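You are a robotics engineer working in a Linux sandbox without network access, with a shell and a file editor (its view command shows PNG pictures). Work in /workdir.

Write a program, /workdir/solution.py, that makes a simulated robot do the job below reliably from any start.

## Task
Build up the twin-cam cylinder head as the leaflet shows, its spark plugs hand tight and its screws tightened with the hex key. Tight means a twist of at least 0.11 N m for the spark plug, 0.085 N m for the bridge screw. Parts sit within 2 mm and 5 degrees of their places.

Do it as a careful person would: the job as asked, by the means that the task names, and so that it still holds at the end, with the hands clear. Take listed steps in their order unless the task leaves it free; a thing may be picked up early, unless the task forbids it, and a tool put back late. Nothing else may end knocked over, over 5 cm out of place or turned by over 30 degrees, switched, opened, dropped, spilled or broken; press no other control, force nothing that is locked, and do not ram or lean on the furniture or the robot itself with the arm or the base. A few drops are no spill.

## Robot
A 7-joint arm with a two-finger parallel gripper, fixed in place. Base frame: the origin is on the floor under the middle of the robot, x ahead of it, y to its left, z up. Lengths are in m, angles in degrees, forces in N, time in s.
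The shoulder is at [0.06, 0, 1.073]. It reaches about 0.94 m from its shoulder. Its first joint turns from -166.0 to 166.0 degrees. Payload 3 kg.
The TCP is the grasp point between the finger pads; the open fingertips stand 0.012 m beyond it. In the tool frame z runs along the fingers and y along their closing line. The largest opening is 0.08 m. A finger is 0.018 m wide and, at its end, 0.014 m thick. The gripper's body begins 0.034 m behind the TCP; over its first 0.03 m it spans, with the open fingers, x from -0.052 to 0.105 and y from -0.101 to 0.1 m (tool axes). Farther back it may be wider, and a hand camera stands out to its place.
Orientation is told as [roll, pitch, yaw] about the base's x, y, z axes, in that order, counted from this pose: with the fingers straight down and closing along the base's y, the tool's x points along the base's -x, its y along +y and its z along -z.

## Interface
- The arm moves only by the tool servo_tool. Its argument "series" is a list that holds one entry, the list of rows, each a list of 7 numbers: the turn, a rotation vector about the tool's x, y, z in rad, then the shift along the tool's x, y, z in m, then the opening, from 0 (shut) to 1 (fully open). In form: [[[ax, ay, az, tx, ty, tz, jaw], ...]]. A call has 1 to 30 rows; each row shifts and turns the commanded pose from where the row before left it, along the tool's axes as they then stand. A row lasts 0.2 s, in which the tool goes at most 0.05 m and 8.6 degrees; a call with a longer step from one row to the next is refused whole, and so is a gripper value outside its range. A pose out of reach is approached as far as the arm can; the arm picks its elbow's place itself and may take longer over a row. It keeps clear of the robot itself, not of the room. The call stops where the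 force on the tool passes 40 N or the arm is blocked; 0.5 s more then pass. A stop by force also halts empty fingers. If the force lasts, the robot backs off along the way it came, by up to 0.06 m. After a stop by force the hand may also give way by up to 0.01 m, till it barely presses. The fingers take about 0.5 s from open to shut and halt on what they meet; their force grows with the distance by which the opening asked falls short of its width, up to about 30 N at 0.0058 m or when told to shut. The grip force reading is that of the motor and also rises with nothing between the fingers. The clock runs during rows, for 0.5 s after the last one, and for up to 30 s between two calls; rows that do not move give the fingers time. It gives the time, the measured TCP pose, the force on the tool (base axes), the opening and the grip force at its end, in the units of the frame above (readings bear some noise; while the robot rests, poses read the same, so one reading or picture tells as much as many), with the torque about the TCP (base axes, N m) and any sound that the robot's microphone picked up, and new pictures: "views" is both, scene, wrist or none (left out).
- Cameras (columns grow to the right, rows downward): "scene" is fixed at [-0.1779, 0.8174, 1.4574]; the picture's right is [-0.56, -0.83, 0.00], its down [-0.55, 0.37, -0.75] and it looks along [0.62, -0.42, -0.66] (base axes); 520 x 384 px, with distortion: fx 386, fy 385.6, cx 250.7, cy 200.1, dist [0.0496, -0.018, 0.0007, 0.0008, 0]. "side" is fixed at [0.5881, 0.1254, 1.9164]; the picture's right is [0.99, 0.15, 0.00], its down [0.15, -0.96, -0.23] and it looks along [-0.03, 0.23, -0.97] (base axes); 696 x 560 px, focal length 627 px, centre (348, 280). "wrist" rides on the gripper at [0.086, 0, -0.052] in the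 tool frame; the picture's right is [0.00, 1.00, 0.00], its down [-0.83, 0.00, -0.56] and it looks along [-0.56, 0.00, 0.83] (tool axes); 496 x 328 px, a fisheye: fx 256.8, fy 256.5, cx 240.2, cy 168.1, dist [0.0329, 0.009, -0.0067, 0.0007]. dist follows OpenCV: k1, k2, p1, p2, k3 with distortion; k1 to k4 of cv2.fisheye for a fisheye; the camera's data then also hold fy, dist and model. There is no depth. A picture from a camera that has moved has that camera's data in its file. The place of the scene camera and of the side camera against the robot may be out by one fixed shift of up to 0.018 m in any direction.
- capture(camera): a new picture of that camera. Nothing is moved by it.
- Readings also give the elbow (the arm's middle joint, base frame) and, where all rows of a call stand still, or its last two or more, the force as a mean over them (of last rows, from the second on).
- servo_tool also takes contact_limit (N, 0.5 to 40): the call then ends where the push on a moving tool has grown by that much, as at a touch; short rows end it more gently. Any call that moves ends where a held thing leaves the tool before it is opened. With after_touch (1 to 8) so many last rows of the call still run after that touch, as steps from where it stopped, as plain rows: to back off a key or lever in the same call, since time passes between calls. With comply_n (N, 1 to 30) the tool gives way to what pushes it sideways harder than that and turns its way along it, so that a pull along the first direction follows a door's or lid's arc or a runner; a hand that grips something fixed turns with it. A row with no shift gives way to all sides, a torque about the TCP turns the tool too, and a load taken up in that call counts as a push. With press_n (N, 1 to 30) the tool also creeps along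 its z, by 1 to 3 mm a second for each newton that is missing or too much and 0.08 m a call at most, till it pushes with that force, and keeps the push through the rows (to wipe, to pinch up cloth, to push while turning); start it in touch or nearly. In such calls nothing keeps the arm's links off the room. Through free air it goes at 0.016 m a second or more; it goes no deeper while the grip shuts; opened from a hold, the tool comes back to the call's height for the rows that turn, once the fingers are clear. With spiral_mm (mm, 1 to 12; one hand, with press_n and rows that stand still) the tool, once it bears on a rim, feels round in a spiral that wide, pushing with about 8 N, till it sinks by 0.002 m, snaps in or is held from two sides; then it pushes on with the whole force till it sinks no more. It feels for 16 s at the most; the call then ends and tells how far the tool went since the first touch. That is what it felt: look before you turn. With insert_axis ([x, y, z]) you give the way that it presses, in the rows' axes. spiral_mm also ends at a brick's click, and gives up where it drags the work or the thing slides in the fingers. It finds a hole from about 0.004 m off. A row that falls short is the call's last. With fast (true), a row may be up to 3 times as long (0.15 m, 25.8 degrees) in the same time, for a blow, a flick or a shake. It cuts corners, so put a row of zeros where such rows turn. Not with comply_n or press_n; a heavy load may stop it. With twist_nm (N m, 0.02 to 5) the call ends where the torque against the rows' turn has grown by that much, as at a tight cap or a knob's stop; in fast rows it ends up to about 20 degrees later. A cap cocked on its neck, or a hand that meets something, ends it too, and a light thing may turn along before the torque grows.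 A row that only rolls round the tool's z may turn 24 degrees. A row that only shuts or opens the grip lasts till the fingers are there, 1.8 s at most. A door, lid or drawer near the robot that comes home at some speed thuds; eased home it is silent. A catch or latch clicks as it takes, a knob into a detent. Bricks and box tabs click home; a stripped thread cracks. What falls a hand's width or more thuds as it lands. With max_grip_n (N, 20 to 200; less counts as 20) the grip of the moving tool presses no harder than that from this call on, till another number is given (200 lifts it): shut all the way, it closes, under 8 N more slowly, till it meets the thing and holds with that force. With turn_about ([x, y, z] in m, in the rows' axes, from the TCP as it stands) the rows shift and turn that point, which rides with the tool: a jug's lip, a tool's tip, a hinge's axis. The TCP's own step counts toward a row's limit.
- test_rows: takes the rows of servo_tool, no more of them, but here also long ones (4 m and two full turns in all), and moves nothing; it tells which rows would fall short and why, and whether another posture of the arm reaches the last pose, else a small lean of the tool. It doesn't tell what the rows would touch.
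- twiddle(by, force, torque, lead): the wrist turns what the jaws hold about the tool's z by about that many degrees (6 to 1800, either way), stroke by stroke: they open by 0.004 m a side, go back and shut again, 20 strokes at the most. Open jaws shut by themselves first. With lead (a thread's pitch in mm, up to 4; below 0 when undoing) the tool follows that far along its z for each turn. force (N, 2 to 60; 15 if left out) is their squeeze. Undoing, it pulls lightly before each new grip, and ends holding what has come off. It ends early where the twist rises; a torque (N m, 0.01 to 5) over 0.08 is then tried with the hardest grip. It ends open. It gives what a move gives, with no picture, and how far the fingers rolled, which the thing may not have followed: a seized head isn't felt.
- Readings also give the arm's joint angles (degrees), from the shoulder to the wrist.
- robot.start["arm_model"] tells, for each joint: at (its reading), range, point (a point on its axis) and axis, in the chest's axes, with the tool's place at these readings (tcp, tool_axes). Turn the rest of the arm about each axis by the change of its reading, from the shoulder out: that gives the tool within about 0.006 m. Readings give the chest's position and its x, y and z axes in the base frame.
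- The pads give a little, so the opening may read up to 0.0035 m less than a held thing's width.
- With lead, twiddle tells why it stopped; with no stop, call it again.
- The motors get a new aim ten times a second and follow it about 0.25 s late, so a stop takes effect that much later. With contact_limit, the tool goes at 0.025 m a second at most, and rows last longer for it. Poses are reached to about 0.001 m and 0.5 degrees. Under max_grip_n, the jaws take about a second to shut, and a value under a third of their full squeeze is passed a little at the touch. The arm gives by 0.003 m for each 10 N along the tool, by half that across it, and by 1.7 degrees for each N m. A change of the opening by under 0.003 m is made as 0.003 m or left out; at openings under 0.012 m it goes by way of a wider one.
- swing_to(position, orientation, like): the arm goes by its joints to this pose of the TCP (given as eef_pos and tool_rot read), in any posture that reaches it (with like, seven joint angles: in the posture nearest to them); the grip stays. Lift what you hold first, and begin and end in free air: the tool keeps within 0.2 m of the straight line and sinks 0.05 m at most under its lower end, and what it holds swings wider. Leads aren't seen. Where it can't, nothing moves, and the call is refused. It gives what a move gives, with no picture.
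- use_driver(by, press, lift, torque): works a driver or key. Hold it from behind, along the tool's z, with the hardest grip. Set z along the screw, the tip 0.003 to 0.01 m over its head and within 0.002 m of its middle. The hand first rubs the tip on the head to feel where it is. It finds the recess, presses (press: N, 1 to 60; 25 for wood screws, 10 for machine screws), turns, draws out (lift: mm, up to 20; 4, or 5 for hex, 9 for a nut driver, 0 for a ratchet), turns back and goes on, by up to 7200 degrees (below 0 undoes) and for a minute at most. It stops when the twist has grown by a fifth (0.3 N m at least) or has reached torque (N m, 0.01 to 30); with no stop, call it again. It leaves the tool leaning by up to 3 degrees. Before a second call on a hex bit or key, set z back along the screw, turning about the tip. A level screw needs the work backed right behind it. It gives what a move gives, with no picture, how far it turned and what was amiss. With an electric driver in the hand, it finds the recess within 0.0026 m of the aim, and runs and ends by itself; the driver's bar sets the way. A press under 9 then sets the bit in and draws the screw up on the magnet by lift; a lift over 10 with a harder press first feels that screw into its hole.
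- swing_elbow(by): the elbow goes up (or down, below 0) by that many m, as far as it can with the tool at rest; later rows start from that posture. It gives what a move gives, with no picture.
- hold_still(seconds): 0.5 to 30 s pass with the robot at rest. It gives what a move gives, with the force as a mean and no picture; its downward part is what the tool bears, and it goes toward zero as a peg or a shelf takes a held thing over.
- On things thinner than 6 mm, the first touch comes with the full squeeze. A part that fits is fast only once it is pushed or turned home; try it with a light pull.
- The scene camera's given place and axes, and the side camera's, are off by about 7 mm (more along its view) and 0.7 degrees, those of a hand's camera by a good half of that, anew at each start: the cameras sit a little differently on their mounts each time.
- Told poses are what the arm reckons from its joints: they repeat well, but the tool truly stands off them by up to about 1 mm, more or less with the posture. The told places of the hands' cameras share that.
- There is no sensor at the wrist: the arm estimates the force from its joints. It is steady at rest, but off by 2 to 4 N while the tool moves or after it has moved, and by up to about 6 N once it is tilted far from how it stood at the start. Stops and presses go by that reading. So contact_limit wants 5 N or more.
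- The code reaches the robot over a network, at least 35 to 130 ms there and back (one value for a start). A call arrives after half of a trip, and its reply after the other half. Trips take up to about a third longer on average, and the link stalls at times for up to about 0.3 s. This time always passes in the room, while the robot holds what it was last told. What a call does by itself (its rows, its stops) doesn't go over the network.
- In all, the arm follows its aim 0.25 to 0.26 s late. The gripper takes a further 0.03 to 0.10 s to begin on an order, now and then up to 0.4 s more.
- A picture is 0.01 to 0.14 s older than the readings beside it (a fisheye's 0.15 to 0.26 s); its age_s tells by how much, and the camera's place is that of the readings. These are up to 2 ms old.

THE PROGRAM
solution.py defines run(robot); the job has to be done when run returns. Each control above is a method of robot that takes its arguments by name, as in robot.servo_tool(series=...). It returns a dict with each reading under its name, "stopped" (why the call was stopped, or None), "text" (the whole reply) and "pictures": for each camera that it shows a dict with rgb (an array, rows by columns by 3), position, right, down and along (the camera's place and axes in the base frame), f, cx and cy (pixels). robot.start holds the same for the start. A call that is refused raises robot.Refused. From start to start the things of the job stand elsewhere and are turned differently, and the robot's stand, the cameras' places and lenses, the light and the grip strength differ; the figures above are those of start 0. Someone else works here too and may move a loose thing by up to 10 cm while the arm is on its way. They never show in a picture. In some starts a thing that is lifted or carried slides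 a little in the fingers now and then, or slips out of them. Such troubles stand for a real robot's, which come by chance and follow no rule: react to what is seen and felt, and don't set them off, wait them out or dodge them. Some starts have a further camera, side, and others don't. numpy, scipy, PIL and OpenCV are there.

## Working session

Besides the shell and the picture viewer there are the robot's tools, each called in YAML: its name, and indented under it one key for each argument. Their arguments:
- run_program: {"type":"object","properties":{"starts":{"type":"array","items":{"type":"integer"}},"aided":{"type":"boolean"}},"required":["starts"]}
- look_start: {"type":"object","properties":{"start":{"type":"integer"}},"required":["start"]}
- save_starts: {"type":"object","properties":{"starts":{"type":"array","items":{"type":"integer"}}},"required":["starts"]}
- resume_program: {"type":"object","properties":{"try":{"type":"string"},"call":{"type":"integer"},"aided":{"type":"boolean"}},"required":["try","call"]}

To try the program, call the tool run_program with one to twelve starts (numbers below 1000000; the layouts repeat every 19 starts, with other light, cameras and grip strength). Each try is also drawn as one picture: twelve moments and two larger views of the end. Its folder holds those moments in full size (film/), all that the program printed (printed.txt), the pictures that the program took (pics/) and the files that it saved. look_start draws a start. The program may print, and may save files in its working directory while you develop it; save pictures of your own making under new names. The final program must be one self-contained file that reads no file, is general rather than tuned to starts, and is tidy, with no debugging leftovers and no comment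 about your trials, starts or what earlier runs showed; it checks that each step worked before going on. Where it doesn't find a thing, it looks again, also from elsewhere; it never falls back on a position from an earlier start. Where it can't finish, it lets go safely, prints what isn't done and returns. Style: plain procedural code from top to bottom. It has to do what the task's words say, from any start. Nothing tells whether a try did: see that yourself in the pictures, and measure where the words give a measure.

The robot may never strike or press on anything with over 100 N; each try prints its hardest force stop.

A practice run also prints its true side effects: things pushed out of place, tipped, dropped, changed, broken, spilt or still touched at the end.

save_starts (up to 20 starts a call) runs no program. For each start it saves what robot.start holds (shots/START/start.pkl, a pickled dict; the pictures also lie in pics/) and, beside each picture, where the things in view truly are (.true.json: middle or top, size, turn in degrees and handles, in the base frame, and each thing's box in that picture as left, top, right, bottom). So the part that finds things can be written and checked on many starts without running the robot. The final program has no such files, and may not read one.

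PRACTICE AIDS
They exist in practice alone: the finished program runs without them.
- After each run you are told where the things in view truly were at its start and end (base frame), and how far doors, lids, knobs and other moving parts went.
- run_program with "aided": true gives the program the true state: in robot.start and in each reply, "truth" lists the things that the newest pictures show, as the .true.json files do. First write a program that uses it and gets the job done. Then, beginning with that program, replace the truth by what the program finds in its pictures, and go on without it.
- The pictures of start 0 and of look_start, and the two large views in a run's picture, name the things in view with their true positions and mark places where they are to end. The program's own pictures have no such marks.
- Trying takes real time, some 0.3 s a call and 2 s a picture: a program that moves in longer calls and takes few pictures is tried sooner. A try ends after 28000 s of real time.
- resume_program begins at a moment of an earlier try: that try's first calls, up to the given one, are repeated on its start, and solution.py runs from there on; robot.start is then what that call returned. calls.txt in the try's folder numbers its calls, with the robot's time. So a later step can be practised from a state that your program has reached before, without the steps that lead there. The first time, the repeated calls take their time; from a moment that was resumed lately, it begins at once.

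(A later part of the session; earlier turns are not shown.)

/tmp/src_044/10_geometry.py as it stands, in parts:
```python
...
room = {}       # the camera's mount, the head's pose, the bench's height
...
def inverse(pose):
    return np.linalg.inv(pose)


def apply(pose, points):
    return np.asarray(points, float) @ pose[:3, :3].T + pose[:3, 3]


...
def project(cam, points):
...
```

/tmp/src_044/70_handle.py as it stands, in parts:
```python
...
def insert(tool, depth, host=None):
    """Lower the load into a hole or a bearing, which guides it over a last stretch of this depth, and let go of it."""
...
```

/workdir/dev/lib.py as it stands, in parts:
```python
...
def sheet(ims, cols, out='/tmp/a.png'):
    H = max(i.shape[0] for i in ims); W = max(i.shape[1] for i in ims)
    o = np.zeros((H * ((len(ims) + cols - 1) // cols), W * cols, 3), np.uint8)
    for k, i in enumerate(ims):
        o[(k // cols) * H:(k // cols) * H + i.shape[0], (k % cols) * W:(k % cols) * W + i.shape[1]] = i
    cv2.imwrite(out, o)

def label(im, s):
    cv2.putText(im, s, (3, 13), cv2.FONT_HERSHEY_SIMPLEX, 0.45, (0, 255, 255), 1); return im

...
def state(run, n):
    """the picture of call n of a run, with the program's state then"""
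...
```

```bash
cd /workdir; cat src/50_survey.py src/65_move.py
```

```text
# ---------------------------------------------------------------- finding things on the bench

def lying(height, pitch):
    return shift(0, 0, height) @ turn(Y, pitch)


# A bridge may fall on any of its four sides; it is turned over by way of standing on end.
SIDES = np.array([lying(0.009, roll) @ shift(0, 0, -0.009) for roll in range(0, 360, 90)])
ON_END = shift(0, 0, 0.072) @ turn(X, 90) @ shift(0, 0, -0.009)

# For each kind, in the order of the search: how many there are, and the ways in which it rests on the bench.
STOCK = {
    'leaflet': (1, [shift(0, 0, 0)]),
    'key': (1, [shift(0, 0, 0.112), shift(0, 0, 0.0082) @ turn(X, 87)]),
    'inlet cam': (1, [shift(0, 0, 0.036), lying(0.018, 4)]),
    'exhaust cam': (1, [shift(0, 0, 0.036), lying(0.018, 4)]),
    'block': (1, [shift(0, 0, 0)]),
    'rack': (1, [shift(0, 0, 0)]),
    'bridge': (2, list(SIDES[:2])),
    'plug': (2, [lying(0.010, 90) @ shift(0, 0, -0.038)]),
    'large tappet': (4, [shift(0, 0, 0), lying(0.015, 90) @ shift(0, 0, -0.012)]),
    'small tappet': (4, [shift(0, 0, 0), lying(0.013, 90) @ shift(0, 0, -0.012), lying(0.024, 180)]),
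    'screw': (4, [lying(0.0043, 84) @ shift(0, 0, -0.0155), lying(0.0306, 180)]),
    'stand': (1, [shift(0, 0, 0)]),
}
CAMS = 'inlet cam', 'exhaust cam'
TAPPETS = 'large tappet', 'small tappet'
RODS = 'plug', 'screw'
ROUND = TAPPETS + RODS


def hues(rgb):
    """Redness, blueness and brightness, on a log scale."""
    level = np.log(rgb + 2)
    return level[..., 0] - level[..., 1], level[..., 2] - level[..., 1], level.mean(-1)


def learn_wood(cams):
    spots = apply(room['head'], grid(0.5, 0.15, 0.005) - [0, 0.04, DECK])
    seen = [sample(cam['rgb'], project(cam, spots))[sample(cam['clear'], project(cam, spots)) > 0.99] for cam in cams]
    red, blue, _ = hues(np.vstack(seen))
    yellowish = (blue < -0.2) & (red > 0.05) & (red < 0.5)
    room['wood'] = np.percentile(red[yellowish], 40), np.median(blue[yellowish])


def sort_colours(cam):
    """One layer for each colour, told against the bench's wood; all are zero where the picture does not count."""
    red, blue, light = hues(cv2.GaussianBlur(cam['rgb'], (0, 0), 0.6))
    red, blue = red - room['wood'][0], blue - room['wood'][1]
    wooden = np.hypot(red, blue) < 0.06
    light = light - (np.clip(np.median(light[wooden]), 4.3, 5.0) if wooden.sum() > 2000 else 4.7)
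    grey, lit, dark = blue - red > 0.28, light > -1.3, light < -1.05
    label = np.select([red > 0.5, lit & (blue > 0.65), lit & (red < -0.38) & (blue < 0.28), dark & (blue - red < -0.2),
                       dark | (grey & (light < -0.55)), grey, blue > 0.15, red > 0.07],
                      [RED, BLUE, GREEN, SHADE, BLACK, STEEL, FLOOR, BROWN], WOOD)
    cam['colours'] = np.eye(len(COLOURS), dtype=np.float32)[label] * cam['clear'][..., None]


def blank_out(cams, thing, spared=(BROWN, GREEN)):
    """Take a thing that is known out of the pictures' colour layers. Bases, on which others may lie, are spared."""
    for cam in cams:
        cam['colours'][covered(cam, thing['kind'], thing['pose'], 1, spared)] = 0


def colour_map(cams, spots):
    """The share of each colour at a grid of points, from the pictures that look most squarely down on them."""
    votes = np.zeros(spots.shape[:2] + (len(COLOURS),), np.float32)
    for cam in cams:
        square = np.clip(-unit(spots - cam['pose'][:3, 3])[..., 2], 0, 1)
        rows, columns = np.flatnonzero((square > 0.55).any(1)), np.flatnonzero((square > 0.55).any(0))
        if len(rows):
            part = np.s_[rows[0]:rows[-1] + 1, columns[0]:columns[-1] + 1]
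            votes[part] += sample(cam['colours'], project(cam, spots[part])) * square[part][..., None] ** 12
    return votes / (votes.sum(2, keepdims=True) + 0.002)


def top_view(kind, rest, step):
    """A resting thing from above, as weights for its colours and for the rim around it, and its mean height."""
    corners = apply(rest, corners_of(kind))
    half = step * np.ceil((np.linalg.norm(corners[:, :2], axis=1).max() + 0.007) / step)
    above = grid(half, half, step) + Z
    far, colour = cast(SHAPES[kind], apply(inverse(rest), above), -rest[2, :3])
    inside = np.isfinite(far)
    if kind == 'leaflet':
        inside &= above[..., 1] < 0.03
    colour[(colour == WHITE) | (colour == MIRROR)] = STEEL
    gap = step * cv2.distanceTransform(np.uint8(~inside), cv2.DIST_L2, 3)
    layers = {c: inside & (colour == c) for c in np.unique(colour[inside])}
    layers['rim'] = (gap > 0.0025) & (gap < 0.007) & ~np.isfinite(far)
    total = sum(layer.sum() ** 0.5 for layer in layers.values())
    return {c: np.float32(layer / layer.sum() ** 0.5 / total) for c, layer in layers.items()}, np.mean(1 - far[inside])


def likely_poses(cams, kind, zone):
    """Where the pictures look like a thing of this kind, as scores and poses, the best first."""
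    found, step = [], 0.0015 if size_of(kind) < 0.1 else 0.003
    for rest in STOCK[kind][1]:
        layers, height = top_view(kind, rest, step)
        spots = apply(zone['pose'], grid(*zone['half'], step) + height * Z)
        shares = colour_map(cams, spots)
        unknown = 1 - shares.sum(2)
        shares[..., BLACK] += shares[..., SHADE] * (kind != 'screw')        # a strip of shaded wood has a screw's size
        maps = {c: shares[..., c] for c in layers if c != 'rim'}
        bases = 0 if BROWN in maps else shares[..., BROWN] + 0.5 * shares[..., FLOOR]
        maps['rim'] = shares[..., WOOD] + shares[..., GREEN] + bases
        size = len(layers['rim'])
        best, best_yaw = np.zeros(unknown.shape), np.zeros(unknown.shape)
        yaws = range(-20, 21, 2) if kind == 'leaflet' else range(0, 360, 10 if size_of(kind) < 0.1 else 4)
        for yaw in [0] if kind in ROUND and abs(rest[2, 2]) > 0.9 else yaws:
            turned = cv2.getRotationMatrix2D((size // 2, size // 2), -yaw, 1)
            score = sum(cv2.filter2D(maps[c] + 0.5 * unknown, -1, cv2.warpAffine(layer, turned, (size, size)))
                        for c, layer in layers.items())
            best_yaw[score > best] = yaw
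            best = np.maximum(best, score)
        for _ in range(STOCK[kind][0] + 3):
            row, column = np.unravel_index(best.argmax(), best.shape)
            spot = shift(spots[row, column] - height * Z) @ frame(zone['pose'][:3, :3])
            found.append((best[row, column], spot @ turn(Z, best_yaw[row, column]) @ rest))
            cv2.circle(best, (int(column), int(row)), 8, 0, -1)
    return sorted(found, key=lambda item: -item[0])


def best_views(cams, kind, pose, n=4):
    """The pictures that show a thing best, without what other things hide."""
    points = apply(pose, corners_of(kind)[::3])[None]
    views = [dict(cam, clear=cam['colours'].sum(2)) for cam in cams]
    merits = [sample(view['clear'], project(view, points)).mean()
              / np.linalg.norm(view['pose'][:3, 3] - pose[:3, 3]) ** 2 for view in views]
    return [views[i] for i in np.argsort(merits)[::-1][:n] if merits[i] > 0.35 * max(merits)]


def upright(kind, pose):
    """A round thing's pose, turned about its own axis so that its y axis is level."""
    if kind not in ROUND:
        return pose
    down = -pose[2, :3] if abs(pose[2, 2]) < 0.9 else pose[0, :3]
    return pose @ turn(Z, heading(down))


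def refit(views, thing, rise=0.0002, tilt=0.1, reaches=(6, 4, 2.5, 2)):
    """Set a thing's pose by its outline, and tell how well that fits. Its height and tilt may be out by so much."""
    kind, pose = thing['kind'], thing['pose']
    pose, share = fit_pose(views, outline_among(thing, pose), pose, (0.005, 0.005, rise, tilt, tilt, 5), reaches,
                           shift(middle_of(kind, pose)))
    thing['pose'] = upright(kind, pose)
    return share


def fit_roll(views, thing, rolls):
    """Turn a camshaft about its axis so that its lobes stand as the pictures show them."""
    tries = []
    for roll in rolls:
        pose = thing['pose'] @ turn(X, roll)
        outline = outline_among(thing, pose)

        def lobes(eye):
            marks = outline(eye)
            return marks[(abs(marks[:, 0]) < 0.07) & (np.hypot(marks[:, 1], marks[:, 2]) > 0.0115)]

        tries.append(fit_pose(views, lobes, pose, (1e-4, 1e-4, 1e-4, 8, 0.01, 0.01), (3, 2), pose))
    thing['pose'] = max(tries, key=lambda item: item[1])[0]


def lies_flat(thing):
    """Whether there is bare bench under all of a thing."""
    return headroom(relief(0.001, thing), thing['pose'][None], surface_of(thing['kind'])) > apply(
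        thing['pose'], surface_of(thing['kind']))[:, 2].min() - room['bench'] - 0.001


def gap_under(thing):
    """How far a thing's lowest points are over what lies beneath them; below zero if they are sunk into it."""
    points = apply(thing['pose'], corners_of(thing['kind']))
    above = points[points[:, 2] < points[:, 2].min() + 0.001] + 0.012 * Z
    falls = [cast(SHAPES[other['kind']], apply(inverse(other['pose']), above), -other['pose'][2, :3])[0].min()
             for other in things if other is not thing and other is not arm['load']]
    return min(above[:, 2].min() - room['bench'], *falls) - 0.012


def own_outline(view, thing):
    return outline_of(SHAPES[thing['kind']], apply(inverse(thing['pose']), view['pose'][:3, 3]), thing['pose'][2, :3])


def rough_fit(views, thing):
    """Shift a thing's pose, and tip that of a lying rod, to where its outline lies on the strongest edges."""
    kind, pose = thing['kind'], thing['pose']
    middle, rod = shift(middle_of(kind, pose)), kind in RODS and abs(pose[2, 2]) < 0.5
    tipped = [middle @ turn(pose[:3, 1], tip) @ inverse(middle) @ pose for tip in ((0, -15, 15) if rod else (0,))]
    steps = np.mgrid[-7.5:8:1.5, -7.5:8:1.5, -3:np.clip(3 - 1000 * gap_under(thing), 7, 24):1.5].reshape(3, -1).T / 1000
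    poses = np.repeat(tipped, len(steps), 0)
    poses[:, :3, 3] += np.tile(steps, (len(tipped), 1))
    outlines = [(view, own_outline(view, thing)) for view in views]
    scores = sum(edge_strength(view, marks[::1 + len(marks) // 80], poses).mean(1) for view, marks in outlines)
    thing['pose'] = poses[np.argmax(scores)]


def shown(views, thing):
    """One if the pictures show enough of a thing's outline, and less if it is mostly hidden."""
    outline, pose = outline_among(thing, thing['pose']), thing['pose']
    marks = [outline(apply(inverse(pose), view['pose'][:3, 3])) for view in views]
    seen = sum(sample(view['clear'], project(view, apply(pose, some[None, :, :3]))).sum()
               for view, some in zip(views, marks) if len(some))
    return min(1, seen / sum(len(own_outline(view, thing)) for view in views) / 0.5)


def locate(views, thing):
    """A thing's exact pose from several pictures, and how well its outline fits."""
    kind, first = thing['kind'], thing['pose']
    if kind not in GRIPS:
        return refit(views, thing)
    if kind == 'bridge' and abs(first[2, 1]) < 0.5:
        first = max(first @ SIDES, key=lambda pose: refit(views, dict(thing, pose=pose), reaches=(9, 6, 4, 2)))
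    tries = []
    for coarse in (False, True):
        thing['pose'] = first
        if coarse:
            rough_fit(views, thing)
        tries.append((refit(views, thing, 0.003, 6, (9, 6, 4, 2.5, 2)[coarse:]) * shown(views, thing), thing['pose']))
        if tries[-1][0] > 0.8:
            break
    share, thing['pose'] = max(tries, key=lambda item: item[0])
    if kind in CAMS:
        fit_roll(views, thing, range(0, 360, 20))
    if kind in CAMS or kind == 'key' and first[2, 2] > 0.9:
        return refit(views, thing, 0.001, 3)
    start, end = (middle_of(kind, pose) * [1, 1, 0] for pose in (first, thing['pose']))
    yaw = heading((thing['pose'] @ inverse(first))[:3, 0])
    flat = dict(thing, pose=shift(end) @ turn(Z, yaw) @ shift(-start) @ first)
    flat_share = refit(views, flat) * shown(views, flat)
    on_end = kind == 'screw' and first[2, 2] < -0.9
    if flat_share > share - 0.15 or abs(gap_under(thing)) > 0.003 or on_end or kind == 'screw' and lies_flat(thing):
        share, thing['pose'] = flat_share, flat['pose']
    return 0.0 if on_end and not lies_flat(thing) else share


def of_kind(kind):
    return [thing for thing in things if thing['kind'] == kind]


def missing():
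    return [kind for kind in STOCK if len(of_kind(kind)) < STOCK[kind][0]]


def add_thing(cams, thing):
    things.append(thing)
    blank_out(cams, thing)


def forget(thing):
    things[:] = [other for other in things if other is not thing]


def is_new(kind, pose):
    return kind in missing() and all(np.linalg.norm(middle_of(kind, pose) - middle_of(kind, other['pose'])) > 0.01
                                     for other in of_kind(kind))


def votes(cams, colour, poses, points):
    """For each pose, how many pictures show a colour at its points, less those that show another."""
    points = points @ poses[:, :3, :3].transpose(0, 2, 1) + poses[:, None, :3, 3]
    return sum(sample(2 * cam['colours'][..., colour] - cam['clear'], project(cam, points)).mean(1) for cam in cams)


def strewn_key(cams):
    """The likeliest pose of a key that rests in any way at all, with its handle on red and its shaft on black."""
    chance, poses, centre = np.random.default_rng(0), np.tile(np.eye(4), (30000, 1, 1)), np.zeros((1, 3))
    spots = np.vstack([on_level(cam, 4 * np.argwhere(cam['colours'][::4, ::4, RED])[:, ::-1], room['bench'] + height)
                       for cam in cams for height in np.arange(0.004, 0.17, 0.005)] + [centre])
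    poses[:, :3, 3] = chance.choice(spots, len(poses))
    poses = poses[(votes(cams, RED, poses, centre) > 1.5) & (headroom(relief(0.008), poses, centre) > 0.003)]
    if not len(poses):
        return None
    handle, shaft = np.mgrid[-32:33:8, -5:6:10, -6:7:12].reshape(3, -1).T / 1000, np.linspace(0.3 * TIP, TIP, 12)
    for spread in (3, 3, *np.geomspace(1, 0.04, 12)):
        poses = chance.choice(poses, 6000)
        poses[:, :3, :3] @= Rotation.from_rotvec(spread * chance.normal(0, (3, 0.5, 0.5), (6000, 3))).as_matrix()
        poses[:, :3, 3] += chance.normal(0, 0.005 * min(spread, 1), (6000, 3))
        sunk = np.clip(room['bench'] - (poses[:, 2, :3] @ corners_of('key').T).min(1) - poses[:, 2, 3], 0, 1)
        scores = votes(cams, RED, poses, handle) + 0.5 * votes(cams, BLACK, poses, shaft) - 100 * sunk
        poses = poses[np.argsort(-scores)[:100]]
    return poses[0]


def find_strewn_key(cams):
    for cam in cams:
        sort_colours(cam)
    key = dict(kind='key', pose=strewn_key(cams), fitted=False)
    views = [] if key['pose'] is None else best_views(cams, 'key', key['pose'])
    if len(views) > 1 and refit(views, key, 0.004, 8) * shown(views, key) > 0.6:
        things.append(key)


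def search(cams, zone, guesses=()):
    """Look through pictures for all that is missing. Guesses are things that may still be where they were."""
    for cam in cams:
        sort_colours(cam)
    for thing in things:
        if thing is not arm['load']:
            blank_out(cams, thing)
    for kind in missing():
        if kind == 'stand':
            for base in of_kind('block') + of_kind('rack'):
                blank_out(cams, base, ())
        poses = [pose for score, pose in likely_poses(cams, kind, zone) if score > (0.55 if kind in CAMS else 0.62)]
        poses += [thing['pose'] for thing in guesses if thing['kind'] == kind]
        for needed in (0.7, 0.45):      # the plainest matches are taken first
            for pose in poses:
                if is_new(kind, pose):
                    thing, views = dict(kind=kind, pose=pose, fitted=False), best_views(cams, kind, pose)
                    fits = len(views) > (kind in GRIPS) and (locate(views, thing) > needed or kind == 'leaflet')
                    if fits and is_new(kind, thing['pose']):
                        add_thing(cams, thing)
    if 'key' in missing():
        find_strewn_key([dict(cam) for cam in cams])


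def overhead(target, height):
    """An easy tool pose whose camera looks down on a point, as squarely as it can."""
    ways = np.array([(spin, lean) for spin in (0, 180) for lean in (-34, -20, 0, 20, 34, 50)])
    views = [viewpoint(target, height, *way) for way in ways]
    joints, reached = solve_joints(views)
    slant = np.array([angle((view @ room['mount'])[:3, 2], -Z) for view in views])
    costs = slant / 15 + 6 * strain(joints) + abs(ways[:, 0] - spin_of(arm['pose'])) / 300 + 100 * ~reached
    return views[costs.argmin()]


def survey(rows):
    """Pictures from above of the bench, along rows of (y, height, x's) in the head's frame."""
    cams = []
    for y, height, xs in rows:
        for x in xs:
            spot = apply(room['head'], (x, y, -DECK))
            if radius(spot) < 0.98:
                spot -= unit((spot - SHOULDER) * [1, 1, 0]) * max(0, radius(spot) - 0.85)
                view = overhead(spot, height)
                spare = min(view[2, 3] - room['bench'] - 0.16,
                            headroom(relief(0.02), view[None], hand_points())[0] - 0.03)
                travel(shift(0, 0, max(0, -spare)) @ view, 0.17)
                cams.append(look())
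    return cams


FIRST_ROWS = [(-0.17, 0.27, np.linspace(-0.51, 0.51, 7)), (-0.02, 0.35, (0.42, 0.25, -0.25, -0.42)),
              (0.12, 0.27, np.linspace(-0.51, 0.51, 7))]
SECOND_ROWS = [(y, 0.22, np.linspace(-0.56, 0.56, 8)) for y in (-0.24, -0.06, 0.17)]


# ---------------------------------------------------------------- getting about

def hand_points():
    """Points on the hand and on what it holds, in the tool's frame."""
    load = [apply(arm['held'], surface_of(arm['load']['kind']))] if arm['load'] else []
    return np.vstack([fingers(arm['opening']), PALM] + load)


def raised(poses, joints, levels):
    """Poses that the arm reaches with these joint angles, at higher levels; drawn in where those are out of reach."""
    steps = np.maximum(0, levels - poses[:, 2, 3])[:, None] * Z
    wrists = chain(joints)[2][:, 5] - SHOULDER + steps
    steps[:, :2] = -1.1 * unit(wrists[:, :2]) * np.maximum(0, np.linalg.norm(wrists, axis=1) - STRETCH)[:, None]
    return np.array([shift(step) @ pose for step, pose in zip(steps, poses)])


def route(goal, height):
    """Poses along the arm's own easy way to a goal, at least this high over the bench, and clear of all things."""
    joints = np.linspace(solve_joints([arm['pose']], [arm['joints']])[0][0], solve_joints([goal])[0][0], 150)
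    fine = chain(joints)[0]
    fine[0], fine[-1] = arm['pose'], goal
    level = np.maximum(fine[:, 2, 3], room['bench'] + height)
    if things:
        ground, to_map = relief(0.02)
        terrain = np.maximum(ground, 0.015), to_map
        clear = np.minimum(headroom(terrain, fine, hand_points()), arm_headroom(terrain, joints) - 0.025)
        level = maximum_filter1d(np.maximum(level, fine[:, 2, 3] + 0.02 - clear), 15)
    fine = raised(fine, joints, np.minimum(np.maximum.accumulate(level), np.maximum.accumulate(level[::-1])[::-1]))
    poses = [fine[0]]
    for pose in fine:
        off, askew = apart(poses[-1], pose)
        if off > 0.03 or askew > 6.3:
            poses.append(pose)
    return poses + [fine[-1]]


def travel(goal, height=0.0):
    """Go over everything on the bench, and down to a pose. If its posture hinders it, the arm swings round high up."""
    try:
        move(*route(goal, height), goal)
    except Trouble:
        check_grip()
        high = raised(np.array([arm['pose'], goal]), np.array([arm['joints'], *solve_joints([goal])[0]]),
                      room['bench'] + 0.34)
        send(rows_along(high[:1]))
        angles = Rotation.from_matrix((high[1] @ DOWN)[:3, :3]).as_euler('xyz', degrees=True)
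        call('swing_to', position=high[1][:3, 3].tolist(), orientation=angles.tolist(),
             like=solve_joints(high[1:])[0][0].tolist())
        move(high[1], goal)
    check_grip()


def make_room(goal):
    """Raise the elbow if the arm, the way it stands, would come too near something at a goal just below."""
    for needed in (0.02, 0.004):
        if arm_headroom(relief(0.008), solve_joints([goal], [arm['joints']])[0])[0] > needed:
            return
        call('swing_elbow', by=0.2)
    raise Trouble('there is no room for the arm')


def pictures_of(place, distance, n, facing=-Z):
    """Pictures of a place from n sides, as unlike as can be, facing about this way and past what the hand holds."""
    views = np.array([viewpoint(place, distance + extra, spin, lean) @ shift(0, 0.07 if arm['load'] else 0, 0)
                      for extra in (0, 0.07) for spin in (-90, 0, 90, 180) for lean in (-20, 0, 20, 35, 50)])
    sights, maps = (views @ room['mount'])[:, :3, 2], surroundings(None)
    costs = tool_costs(views, np.full(len(views), 0.08), maps) + np.repeat([0, 3], len(views) // 2)
    spins = np.array([abs(spin_of(view) - spin_of(arm['pose'])) for view in views])
    costs += angle(sights, facing) / (20 if n > 1 else 5) + spins / 200
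    costs[headroom(maps[13], views, hand_points()) < 0.015] = np.inf
    cams, spread = [], np.full(len(views), 45.0)
    for _ in range(n):
        best = np.argmin(costs - spread / 6)
        if np.isinf(costs[best]):
            raise Trouble('there is no room to look')
        travel(views[best], 0.1)
        cams.append(look())
        spread = np.minimum(spread, angle(sights, sights[best]))
    return cams


def take_stock(rows):
    search(survey(rows), dict(pose=room['head'] @ shift(0, -0.02, -DECK), half=(0.66, 0.32)))


def is_gone(cams, thing):
    """Whether pictures that ought to show a thing's outline do not."""
    outline, pose, seen, shown = outline_among(thing, thing['pose']), thing['pose'], 0, 0
    for cam in cams:
        marks = outline(apply(inverse(pose), cam['pose'][:3, 3]))
        if len(marks):
            seen += edge_strength(cam, marks, pose[None]).sum()
            shown += sample(cam['clear'], project(cam, apply(pose, marks[None, :, :3]))).sum()
    return shown > 30 and seen < 0.2 * shown


def look_round(place, doubted=None):
    """Look afresh at the bench round a place: forget what has gone from there, and search for all that is missing."""
    below = np.array([*place[:2], room['bench']])
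    cams = pictures_of(below, 0.24 + np.clip(place[2] - room['bench'] - 0.02, 0, 0.06), 3)
    gone = []
    for thing in things:
        near = thing['kind'] != 'leaflet' and np.linalg.norm((thing['pose'][:3, 3] - below)[:2]) < 0.18
        if not thing['fitted'] and thing is not arm['load'] and (thing is doubted or near and is_gone(cams, thing)):
            gone.append(thing)
    for thing in gone:
        forget(thing)
    tall = [thing for thing in gone if middle_of(thing['kind'], thing['pose'])[2] > room['bench'] + 0.05]
    search(cams, dict(pose=shift(below), half=(0.24, 0.24)), tall)
    for thing in gone:
        if thing['kind'] in missing():
            x, y, _ = apply(inverse(room['head']), middle_of(thing['kind'], thing['pose']))
            cams = survey([(np.clip(y + aside, -0.25, 0.15), 0.28, x + aside * np.array([-1, 1]))
                           for aside in (-0.09, 0.09)])
            search(cams, dict(pose=room['head'] @ shift(x, y, -DECK), half=(0.3, 0.3)))


def find_again(thing):
    """A thing may not be where it was thought to be: look for it near there."""
    look_round(middle_of(thing['kind'], thing['pose']), thing)


def loose(kind):
    """The things of a kind that are not fitted. If none is known, the whole bench is searched."""
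    for rows in (FIRST_ROWS, SECOND_ROWS, None):
        found = [thing for thing in of_kind(kind) if not thing['fitted']]
        if found:
            return found
        if rows is None:
            raise Lost('no %s is to be found' % kind)
        take_stock(rows)
```

```bash
cd /workdir; export OMP_NUM_THREADS=1; W=160 dev/lg 044_start234 0 100 'refit' | head -60; ls runs/044_start234/c00*.pkl | tr '\n' ' ' | sed 's/runs.044_start234.//g'
```

```text
 2 5 match_deck -> [0.8148 ..] 
 17 41 measure_head -> True 
 17 41 find_head -> None 
 17 41 take_stock [[-0.17 0.27 ..] [-0.02 0.35 [0.42 0.25 -0.25 -0.42]] [0.12 0.27 ..]]
 55 126 FOUND leaflet<13.5 216.6 -82.0|0 0 1> 
 55 126 FOUND key<357.6 -32.3 30.7|0.01 0 1> 
 55 126 FOUND inlet cam<12.3 159.0 -63.1|-0.06 0.97 0.22> 
 55 126 FOUND exhaust cam<-231.5 140.9 -63.6|0.07 0.19 0.98> 
 55 126 FOUND block<275.1 -144.8 -82.2|0 0 1> 
 55 126 FOUND rack<-275.8 19.3 -82.1|0 0 1> 
 55 126 FOUND bridge<218.6 -11.7 -81.8|0 0 1> 
 55 126 FOUND bridge<199.2 -82.3 -81.9|0 0 1> 
 55 126 FOUND plug<339.7 -231.3 -72.0|-0.99 0.13 0> 
 55 126 FOUND plug<496.4 -50.6 -72.0|-0.91 -0.40 0> 
 55 126 FOUND large tappet<-243.3 -153.5 -81.9|0 0 1> 
 55 126 FOUND large tappet<-6.4 -144.6 -82.0|0 0 1> 
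 55 126 FOUND large tappet<-499.1 -65.3 -81.9|0 0 1> 
 55 126 FOUND large tappet<-384.7 -176.5 -81.9|0 0 1> 
 55 126 FOUND small tappet<-214.0 -211.3 -81.9|0 0 1> 
 55 126 FOUND small tappet<-161.4 -159.1 -82.1|0 0 1> 
 55 126 FOUND small tappet<-419.1 -52.0 -81.9|0 0 1> 
 55 126 FOUND small tappet<-311.2 -237.3 -81.8|0 0 1> 
 55 126 FOUND screw<134.0 -223.7 -79.4|-0.99 0 0.10> 
 55 126 FOUND screw<187.9 166.8 -79.4|0.73 -0.68 0.10> 
 55 126 FOUND screw<102.1 -195.2 -79.5|-0.36 0.93 0.10> 
 55 126 FOUND stand<357.2 -32.2 -81.9|0 0 1> 
 55 126 search -> None missing ['screw']
 55 126 take_stock [[-0.24 0.22 ..] [-0.06 0.22 ..] [0.17 0.22 ..]]
c0002.pkl c0004.pkl c0006.pkl c0008.pkl c0010.pkl c0012.pkl c0015.pkl c0017.pkl c0020.pkl c0022.pkl c0024.pkl c0026.pkl c0028.pkl c0030.pkl c0032.pkl c0034.pkl c0036.pkl c0038.pkl c0041.pkl c0043.pkl c0045.pkl c0047.pkl c0049.pkl c0051.pkl c0053.pkl c0055.pkl c0059.pkl c0061.pkl c0063.pkl c0065.pkl c0067.pkl c0069.pkl c0071.pkl c0073.pkl c0076.pkl c0078.pkl c0080.pkl c0082.pkl c0084.pkl c0086.pkl c0088.pkl c0090.pkl c0093.pkl c0095.pkl c0097.pkl c0099.pkl 
```

```bash
cd /workdir; export OMP_NUM_THREADS=1; cat src/40_head.py | sed -n 1,136p; sed -n 60,185p src/35_shapes.py; cat > dev/t321.py <<'E'
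import sys; sys.path.insert(0,'/workdir/dev')
from lib import *
run='044_start234/'
ns=sorted(int(f[-8:-4]) for f in glob.glob('/workdir/runs/'+run+'c0*.pkl'))
ims=[]
for n in ns:
    if n>110: break
    cam=state(run,n)
    if 'head' not in room: continue
    p=apply(room['head'],np.array([[0.08,-0.085,-0.071]]))
    px=project(cam,p)[0]
    eye=apply(inverse(room['head']),cam['pose'][:3,3])
    if 30<px[0]<466 and 30<px[1]<300 and eye[1]<-0.1 and np.linalg.norm(cam['pose'][:3,3]-p)<0.4:
        x,y=px.astype(int)
        im=np.pad(np.clip(cam['rgb'],0,255).astype(np.uint8),((50,50),(50,50),(0,0)))[y:y+100,x:x+100,::-1]
        ims.append(label(cv2.resize(np.ascontiguousarray(im[::-1,::-1]),None,fx=3,fy=3,interpolation=cv2.INTER_CUBIC),'%d %s'%(n,(eye*1000).astype(int))))
sheet(ims,5)
E
python3 dev/t321.py
```

```text
# ---------------------------------------------------------------- the head and the hand's camera
# The head's frame: the origin is in the middle of its deck, x runs along the camshafts, away from
# their gears, and y toward the inlet side.

DECK = 0.082            # the deck's height over the bench
WALL = 0.0225           # the height of the bearing walls, and of the camshafts' axes, over the deck
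WALL_X, CAM_Y, SCREW_Y, PLUG_X = 0.088, 0.043, 0.064, 0.042
BORE_X = (-0.0595, -0.0245, 0.0245, 0.0595)


def head_marks():
    marks = [ring_marks(np.array([x, side * CAM_Y, -0.0007]), r, LIGHTER, 24)
             for x in BORE_X for side, r in ((1, 0.0154), (-1, 0.0134))]
    for side in (-1, 1):
        marks.append(ring_marks(np.array([side * PLUG_X, 0, -0.0007]), 0.0072, LIGHTER, 24))
        marks.append(rectangle_marks(np.array([0, side * 0.0625, 0]), 0.0065, 0.0052,
                                     unit([1, 0.4, 0] if side > 0 else [0, 0.7, 0.7]), 0.002))
        marks += [ring_marks(np.array([side * WALL_X, y, WALL - 0.0003]), 0.003, LIGHTER, 12)
                  for y in (-SCREW_Y, SCREW_Y)]
    return np.vstack(marks)


def pad_marks(opening):
    """Where the dark pads meet the white fingers, in the tool's frame."""
    marks = []
    for side in (-1, 1):
        y, change = side * opening / 2, side * LIGHTER
        marks += [line_marks((0.009, y + side * 0.0092, -0.004), (0.009, y + side * 0.0092, 0.007), change, 10),
                  line_marks((-0.007, y + side * 0.0085, -0.0058), (0.008, y + side * 0.0085, -0.0058), change, 10),
                  line_marks((0.009, y + side * 0.001, 0.0091), (0.009, y + side * 0.008, 0.0091), -change, 6)]
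    return np.vstack(marks)


def mount_camera(cam):
    """Put a picture of the hand's camera in its true place, and mask out the hand."""
    cam['tool'] = cam['told'] @ inverse(room['told mount'])
    cam['pose'] = cam['tool'] @ room['mount']
    clear = np.zeros(cam['rgb'].shape[:2], np.uint8)
    clear[4:-4, 4:-4] = 1
    half = cam['opening'] / 2
    for side in (-1, 1):
        for lump in ([(-0.0005, -0.006), (-0.0005, 0.012), (0.015, 0.012), (0.016, -0.006)],
                     [(0.008, -0.006), (0.016, -0.006), (0.028, -0.022), (0.028, -0.04), (0, -0.04), (0.008, -0.02)]):
            points = [(x, side * (half + y), z) for y, z in lump for x in (-0.0095, 0.0095)]
            cv2.fillConvexPoly(clear, cv2.convexHull(project(cam, apply(cam['tool'], points)).astype(np.int32)), 0)
    rim = [(-0.02, y, -0.033) for y in np.linspace(-0.11, 0.11, 23)] + [(0.03, y, -0.033) for y in (0.11, 0, -0.11)]
    cv2.fillPoly(clear, [project(cam, apply(cam['tool'], rim)).astype(np.int32)], 0)
    cam['clear'] = cv2.erode(clear, np.ones((3, 3), np.uint8)).astype(np.float32)
    return cam


def look():
    """A picture from the hand's camera, with the arm at rest. Empty fingers are opened, and a load is masked out."""
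    rows = 2
    if not arm['load'] and arm['jaw'] < 1 and headroom(relief(0.004), arm['pose'][None], fingers(0.08))[0] > 0.002:
        arm['jaw'], rows = 1.0, 4
    cam = camera(send(still(rows), views='wrist')['pictures']['wrist'])
    cam.update(told=cam['pose'], opening=arm['opening'], reading=arm['pose'])
    mount_camera(cam)
    if arm['load']:
        cam['clear'][covered(cam, arm['load']['kind'], cam['tool'] @ arm['held'], 4)] = 0
    return cam


def spot_green_plate(cam):
    """Where a picture shows the head's green base plate, or None."""
    r, g, b = cv2.GaussianBlur(cam['rgb'], (0, 0), 0.8).transpose(2, 0, 1)
    pixels = np.argwhere((g > 1.25 * r) & (g > 1.1 * b) & (g > 20))[:, ::-1]
    points = on_level(cam, pixels, room['bench'] + 0.005)
    points = points[(radius(points) < 1.0) & (radius(points) > 0.25), :2]
    if len(points) < 60:
        return None
    points = points[np.linalg.norm(points - np.median(points, 0), axis=1) < 0.25]
    if len(points) <= 50:
        return None
    return np.array([*cv2.minEnclosingCircle(points.astype(np.float32))[0], room['bench'] + DECK])


def match_deck(cam, guess):
    """The head's rough pose from the pattern of its bores, and how well that pattern matches."""
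    patch = grid(0.074, 0.07, 0.002)
    pattern = np.ones(patch.shape[:2], np.float32)
    for x, y, r, shade in ([(x, CAM_Y, 0.0155, 0.5) for x in BORE_X] + [(x, -CAM_Y, 0.0135, 0.5) for x in BORE_X]
                           + [(x, 0, 0.007, 0.1) for x in (-PLUG_X, PLUG_X)]):
        pattern[np.linalg.norm(patch - [x, y, 0], axis=2) < r] = shade
    pattern, grey, best = cv2.GaussianBlur(pattern, (0, 0), 1), cam['rgb'].min(2), (0, None)
    for yaw in range(0, 180, 2):
        area = apply(shift(guess) @ turn(Z, yaw), grid(0.2, 0.2, 0.002))
        match = cv2.matchTemplate(sample(grey, project(cam, area)), pattern, cv2.TM_CCOEFF_NORMED)
        row, column = np.unravel_index(match.argmax(), match.shape)
        if match[row, column] > best[0]:
            best = match[row, column], shift(area[row + len(patch) // 2, column + len(patch[0]) // 2]) @ turn(Z, yaw)
    if best[1] is None:
        return best
    label = grid(0.006, 0.006, 0.002)
    inlet, exhaust = (sample(cam['rgb'], project(cam, apply(best[1], label + [0, y, 0]))).mean((0, 1))
                      for y in (0.0625, -0.0625))
    return best[0], best[1] @ turn(Z, 0 if (exhaust - inlet) @ WARMER > 0 else 180)


def calibrate(cams):
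    """Find the camera's true mount and the head's pose together, from the bores and the finger pads in all pictures."""
    marks = head_marks()
    mounts = np.array([inverse(cam['reading']) @ cam['told'] for cam in cams])
    room['told mount'] = frame(Rotation.from_matrix(mounts[:, :3, :3]).mean().as_matrix(), mounts[:, :3, 3].mean(0))
    for first in (True, False, False):
        seen, shares = [], []
        for cam in map(mount_camera, cams):
            pads, whole = pad_marks(cam['opening']), dict(cam, clear=np.ones_like(cam['clear']))
            for view, outline, pose, slack in ((cam, marks, room['head'], (0.01, 0.01, 0.01, 1, 1, 2)),
                                               (whole, pads, cam['tool'], (0.008, 0.008, 0.008, 0.1, 0.1, 0.5))):
                if first:
                    middle = apply(pose, outline[:, :3].mean(0))
                    way = rays(view, project(view, middle) + best_shift(view, outline, pose, 32))
                    eye = cam['pose'][:3, 3]
                    pose = shift(eye + way * np.linalg.norm(middle - eye) - middle) @ pose
                pose, share = fit_pose([view], lambda eye: outline, pose, slack, (9, 6, 4, 2.5, 2) if first else (3, 2))
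                pixels, across, _, found = find_edges(view, outline, pose, 2)
                if share > 0.4:
                    seen.append((cam, outline is pads, outline[found, :3], pixels[found], across[found]))
                shares.append(share)

        def misses(x):
            mount, head = room['mount'] @ nudge(x), room['head'] @ nudge([*x[6:9], 0, 0, x[9]])
            parts = []
            for cam, on_hand, points, pixels, across in seen:
                at = project(dict(cam, pose=cam['tool'] @ mount), apply(cam['tool'] if on_hand else head, points))
                parts.append(((at - pixels) * across).sum(1) * (1.5 if on_hand else 1))
            return np.concatenate(parts + [x * 50])

        x = least_squares(misses, np.zeros(10), loss='soft_l1', f_scale=0.7, x_scale=0.001).x
        room['mount'], room['head'] = room['mount'] @ nudge(x), room['head'] @ nudge([*x[6:9], 0, 0, x[9]])
    room['bench'] = room['head'][2, 3] - DECK
    return np.median(shares) > 0.5 and np.median(np.abs(misses(np.zeros(10)))) < 0.8


def bridge():
    """A bar on three feet, with the half-round bearings between them."""
    feet = [[(-72, 0), (-54.3, 0), (-52, 7), (-72, 7)], [(-72, 7), (-52, 7), (-47, 11), (-72, 11)],
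            [(-31.7, 0), (0, 0), (0, 7), (-34, 7)], [(-34, 7), (0, 7), (0, 11), (-39, 11)]]
    return ([box((-9, -72, 11), (9, 72, 18), MIRROR)]
            + [bar(-9, 9, np.array(foot) * [side, 1], MIRROR) for foot in feet for side in (-1, 1)]
            + [post(-0.1, 18.1, r, BLACK, (0, y)) for y, r in ((-64, 2.9), (-19, 3.5), (19, 3.5), (64, 2.9))])


def cylinder_head():
    """The casting on its green plate, with bolts, dowels, bearing walls, port flanges and studs."""
    parts = [box((-121, -96, -82), (121, 96, -73), GREEN), box((-94, -67, -73), (94, 67, -16), STEEL),
             box((-97.5, -72, -16), (97.5, 72, 0), STEEL)]
    for a, b in product((-1, 1), (-1, 1)):
        parts += [post(-73, -66, 6.5, STEEL, (109 * a, 84 * b)), post(22, 31, 3.5, STEEL, (88 * a, 19 * b)),
                  box((79 * a, 0, 0), (97.5 * a, 72 * b, 22.5), STEEL),
                  box((8 * a, 66 * b, -59), (76 * a, 77 * b, -21), STEEL),
                  box((11 * a, 77 * b, -43), (17 * a, 88 * b, -37), STEEL),
                  box((67 * a, 77 * b, -43), (73 * a, 88 * b, -37), STEEL)]
    return parts


OCTAGON = np.array([(y * a, z * b) for y, z in ((8.2, 6), (4.6, 9.7)) for a in (-1, 1) for b in (-1, 1)])
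SHAPES = {
    'plug': [post(0, 12.8, 6.6, BLACK), post(12.8, 21.7, 8.9, STEEL), post(21.7, 32.6, 10.3, STEEL),
             post(32.6, 67.7, 6, WHITE), post(67.7, 75.8, 2.5, STEEL)],
    'large tappet': tappet(15),
    'small tappet': tappet(13) + [post(23, 24.1, 9.75, BLACK)],
    'inlet cam': camshaft(BLUE, 14, 20, -44),
    'exhaust cam': camshaft(RED, 1.5, 15, 44),
    'bridge': bridge(),
    'screw': [post(0, 24.8, 2.75, BLACK), post(24.8, 30.6, 4.8, BLACK)],
    'key': [solid([(x * a, *(p * size)) for x, size in ((33.2, 1), (36.7, 0.6))
                   for a in (-1, 1) for p in OCTAGON], RED),
            post(-24.5, -9, 4.5, RED, top_r=8), post(-102, -24.5, 2.6, BLACK), box((-5, -4, 9), (5, 4, 9.8), BLACK)],
    'stand': [box((-35, -35, 0), (35, 35, 40), BROWN)],
    'block': [box((-115, -30, 0), (115, 30, 20), BROWN)]
             + [post(19, 20.1, r, BLACK, (x, 0))
                for x, r in ((-95, 3.2), (-65, 3.2), (-35, 3.2), (-5, 3.2), (40, 7), (90, 7))],
    'rack': [box((-100, -70, 0), (100, 70, 8), BROWN)]
            + [bar(x - 6.5, x + 6.5, [(y, 0), (y, 20.5), (y + 15 * a, 35.5), (y + 18 * a, 34), (y + 18 * a, 0)], BROWN)
               for x in (-88, 88) for y in (-40, 40) for a in (-1, 1)],
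    'leaflet': [bar(-210, 210, [(2, 0), (0, 3), (166, 249), (168, 246)], WHITE)],
    'head': cylinder_head(),
}
TIP = -0.102 * Z        # the key's tip, in its own frame


def corners_of(kind):
    return np.vstack([part['corners'] for part in SHAPES[kind]])


def size_of(kind):
    return np.ptp(corners_of(kind), axis=0).max()


def middle_of(kind, pose):
    return apply(pose, (corners_of(kind).min(0) + corners_of(kind).max(0)) / 2)


def cast(shape, origins, ways, up=None):
    """For each ray, how far it goes till it meets the shape (infinity if it does not), and the colour there.

    Polished steel mirrors the bench, but not on faces that are turned up.
    """
    far = np.full(np.broadcast(origins, ways).shape[:-1], np.inf)
    colour = np.full(far.shape, WOOD)
    for part in shape:
        normals, offsets = part['planes'][:, :3], part['planes'][:, 3]
        facing = ways @ normals.T + 1e-12
        meets = -(origins @ normals.T + offsets) / facing
        entries = np.where(facing < 0, meets, -np.inf)
        entry = entries.max(-1)
        nearer = (entry < np.where(facing > 0, meets, np.inf).min(-1)) & (entry < far) & (entry > 0)
        far[nearer], colour[nearer] = entry[nearer], part['colour']
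        if part['colour'] == MIRROR and up is not None:
            colour[nearer & ((normals @ up)[entries.argmax(-1)] > 0.13)] = STEEL
    return far, colour


def outline_of(shape, eye, up=Z, others=()):
    """Marks along the edges at which the colour changes, as seen from a point in the shape's frame.

    Others are further shapes, with their poses in that frame, which may hide it or stand behind it.
    """
    edges = np.vstack([part['edges'] for part in shape])
    sight = edges[:, :3] - eye
    first, second = (edges[:, 6:9] * sight).sum(1), (edges[:, 9:] * sight).sum(1)
    sharp = (edges[:, 6:9] * edges[:, 9:]).sum(1) < 0.8
    keep = (first * second < 0) | (sharp & (first < 0))
    edges, sight = edges[keep], sight[keep]
    side = 0.0004 * unit(np.cross(sight, edges[:, 3:6]))
    ways = unit(np.stack([sight, sight - side, sight + side]))
    far, colour = cast(shape, eye, ways, up)
    own = np.isfinite(far[1:]).any(0)
    for other, pose in others:
        depth, tint = cast(other, apply(inverse(pose), eye), ways @ pose[:3, :3], up @ pose[:3, :3])
        far, colour = np.minimum(far, depth), np.where(depth < far, tint, colour)
    faint = (colour[1] == colour[2]) | np.isin(colour[1:], (WOOD, MIRROR)).all(0)
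    keep = (far[0] > np.linalg.norm(sight, axis=1) - 0.0005) & own & ~faint
    return np.hstack([edges[:, :6], unit(COLOURS[colour[2]] - COLOURS[colour[1]])])[keep]


def surface_of(kind):
    return np.vstack([part['edges'][::2, :3] for part in SHAPES[kind]] + [corners_of(kind)])


def covered(cam, kind, pose, margin, colours=()):
    """Where a picture shows a thing, with a margin in pixels. Its parts in these colours are left out."""
    cover = np.zeros(cam['rgb'].shape[:2], np.uint8)
    for part in SHAPES[kind]:
        points = apply(pose, np.vstack([part['corners'], part['edges'][:, :3]]))
        points = points[angle(points - cam['pose'][:3, 3], cam['pose'][:3, 2]) < 80]
        if len(points) and part['colour'] not in colours:
            cv2.fillConvexPoly(cover, cv2.convexHull(project(cam, points).round().astype(np.int32)), 1)
    return cv2.dilate(cover, np.ones((2 * margin + 1,) * 2, np.uint8)) > 0


def outline_among(thing, pose):
    """The outline of a thing in a pose, among the things near it, as a function of the eye's place."""
    others = [(SHAPES[other['kind']], inverse(pose) @ other['pose']) for other in things
              if other is not thing and other is not arm['load'] and np.linalg.norm(other['pose'][:3, 3] - pose[:3, 3])
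              < 0.08 + (size_of(other['kind']) + size_of(thing['kind'])) / 2]
    return lambda eye: outline_of(SHAPES[thing['kind']], eye, pose[2, :3], others)
```

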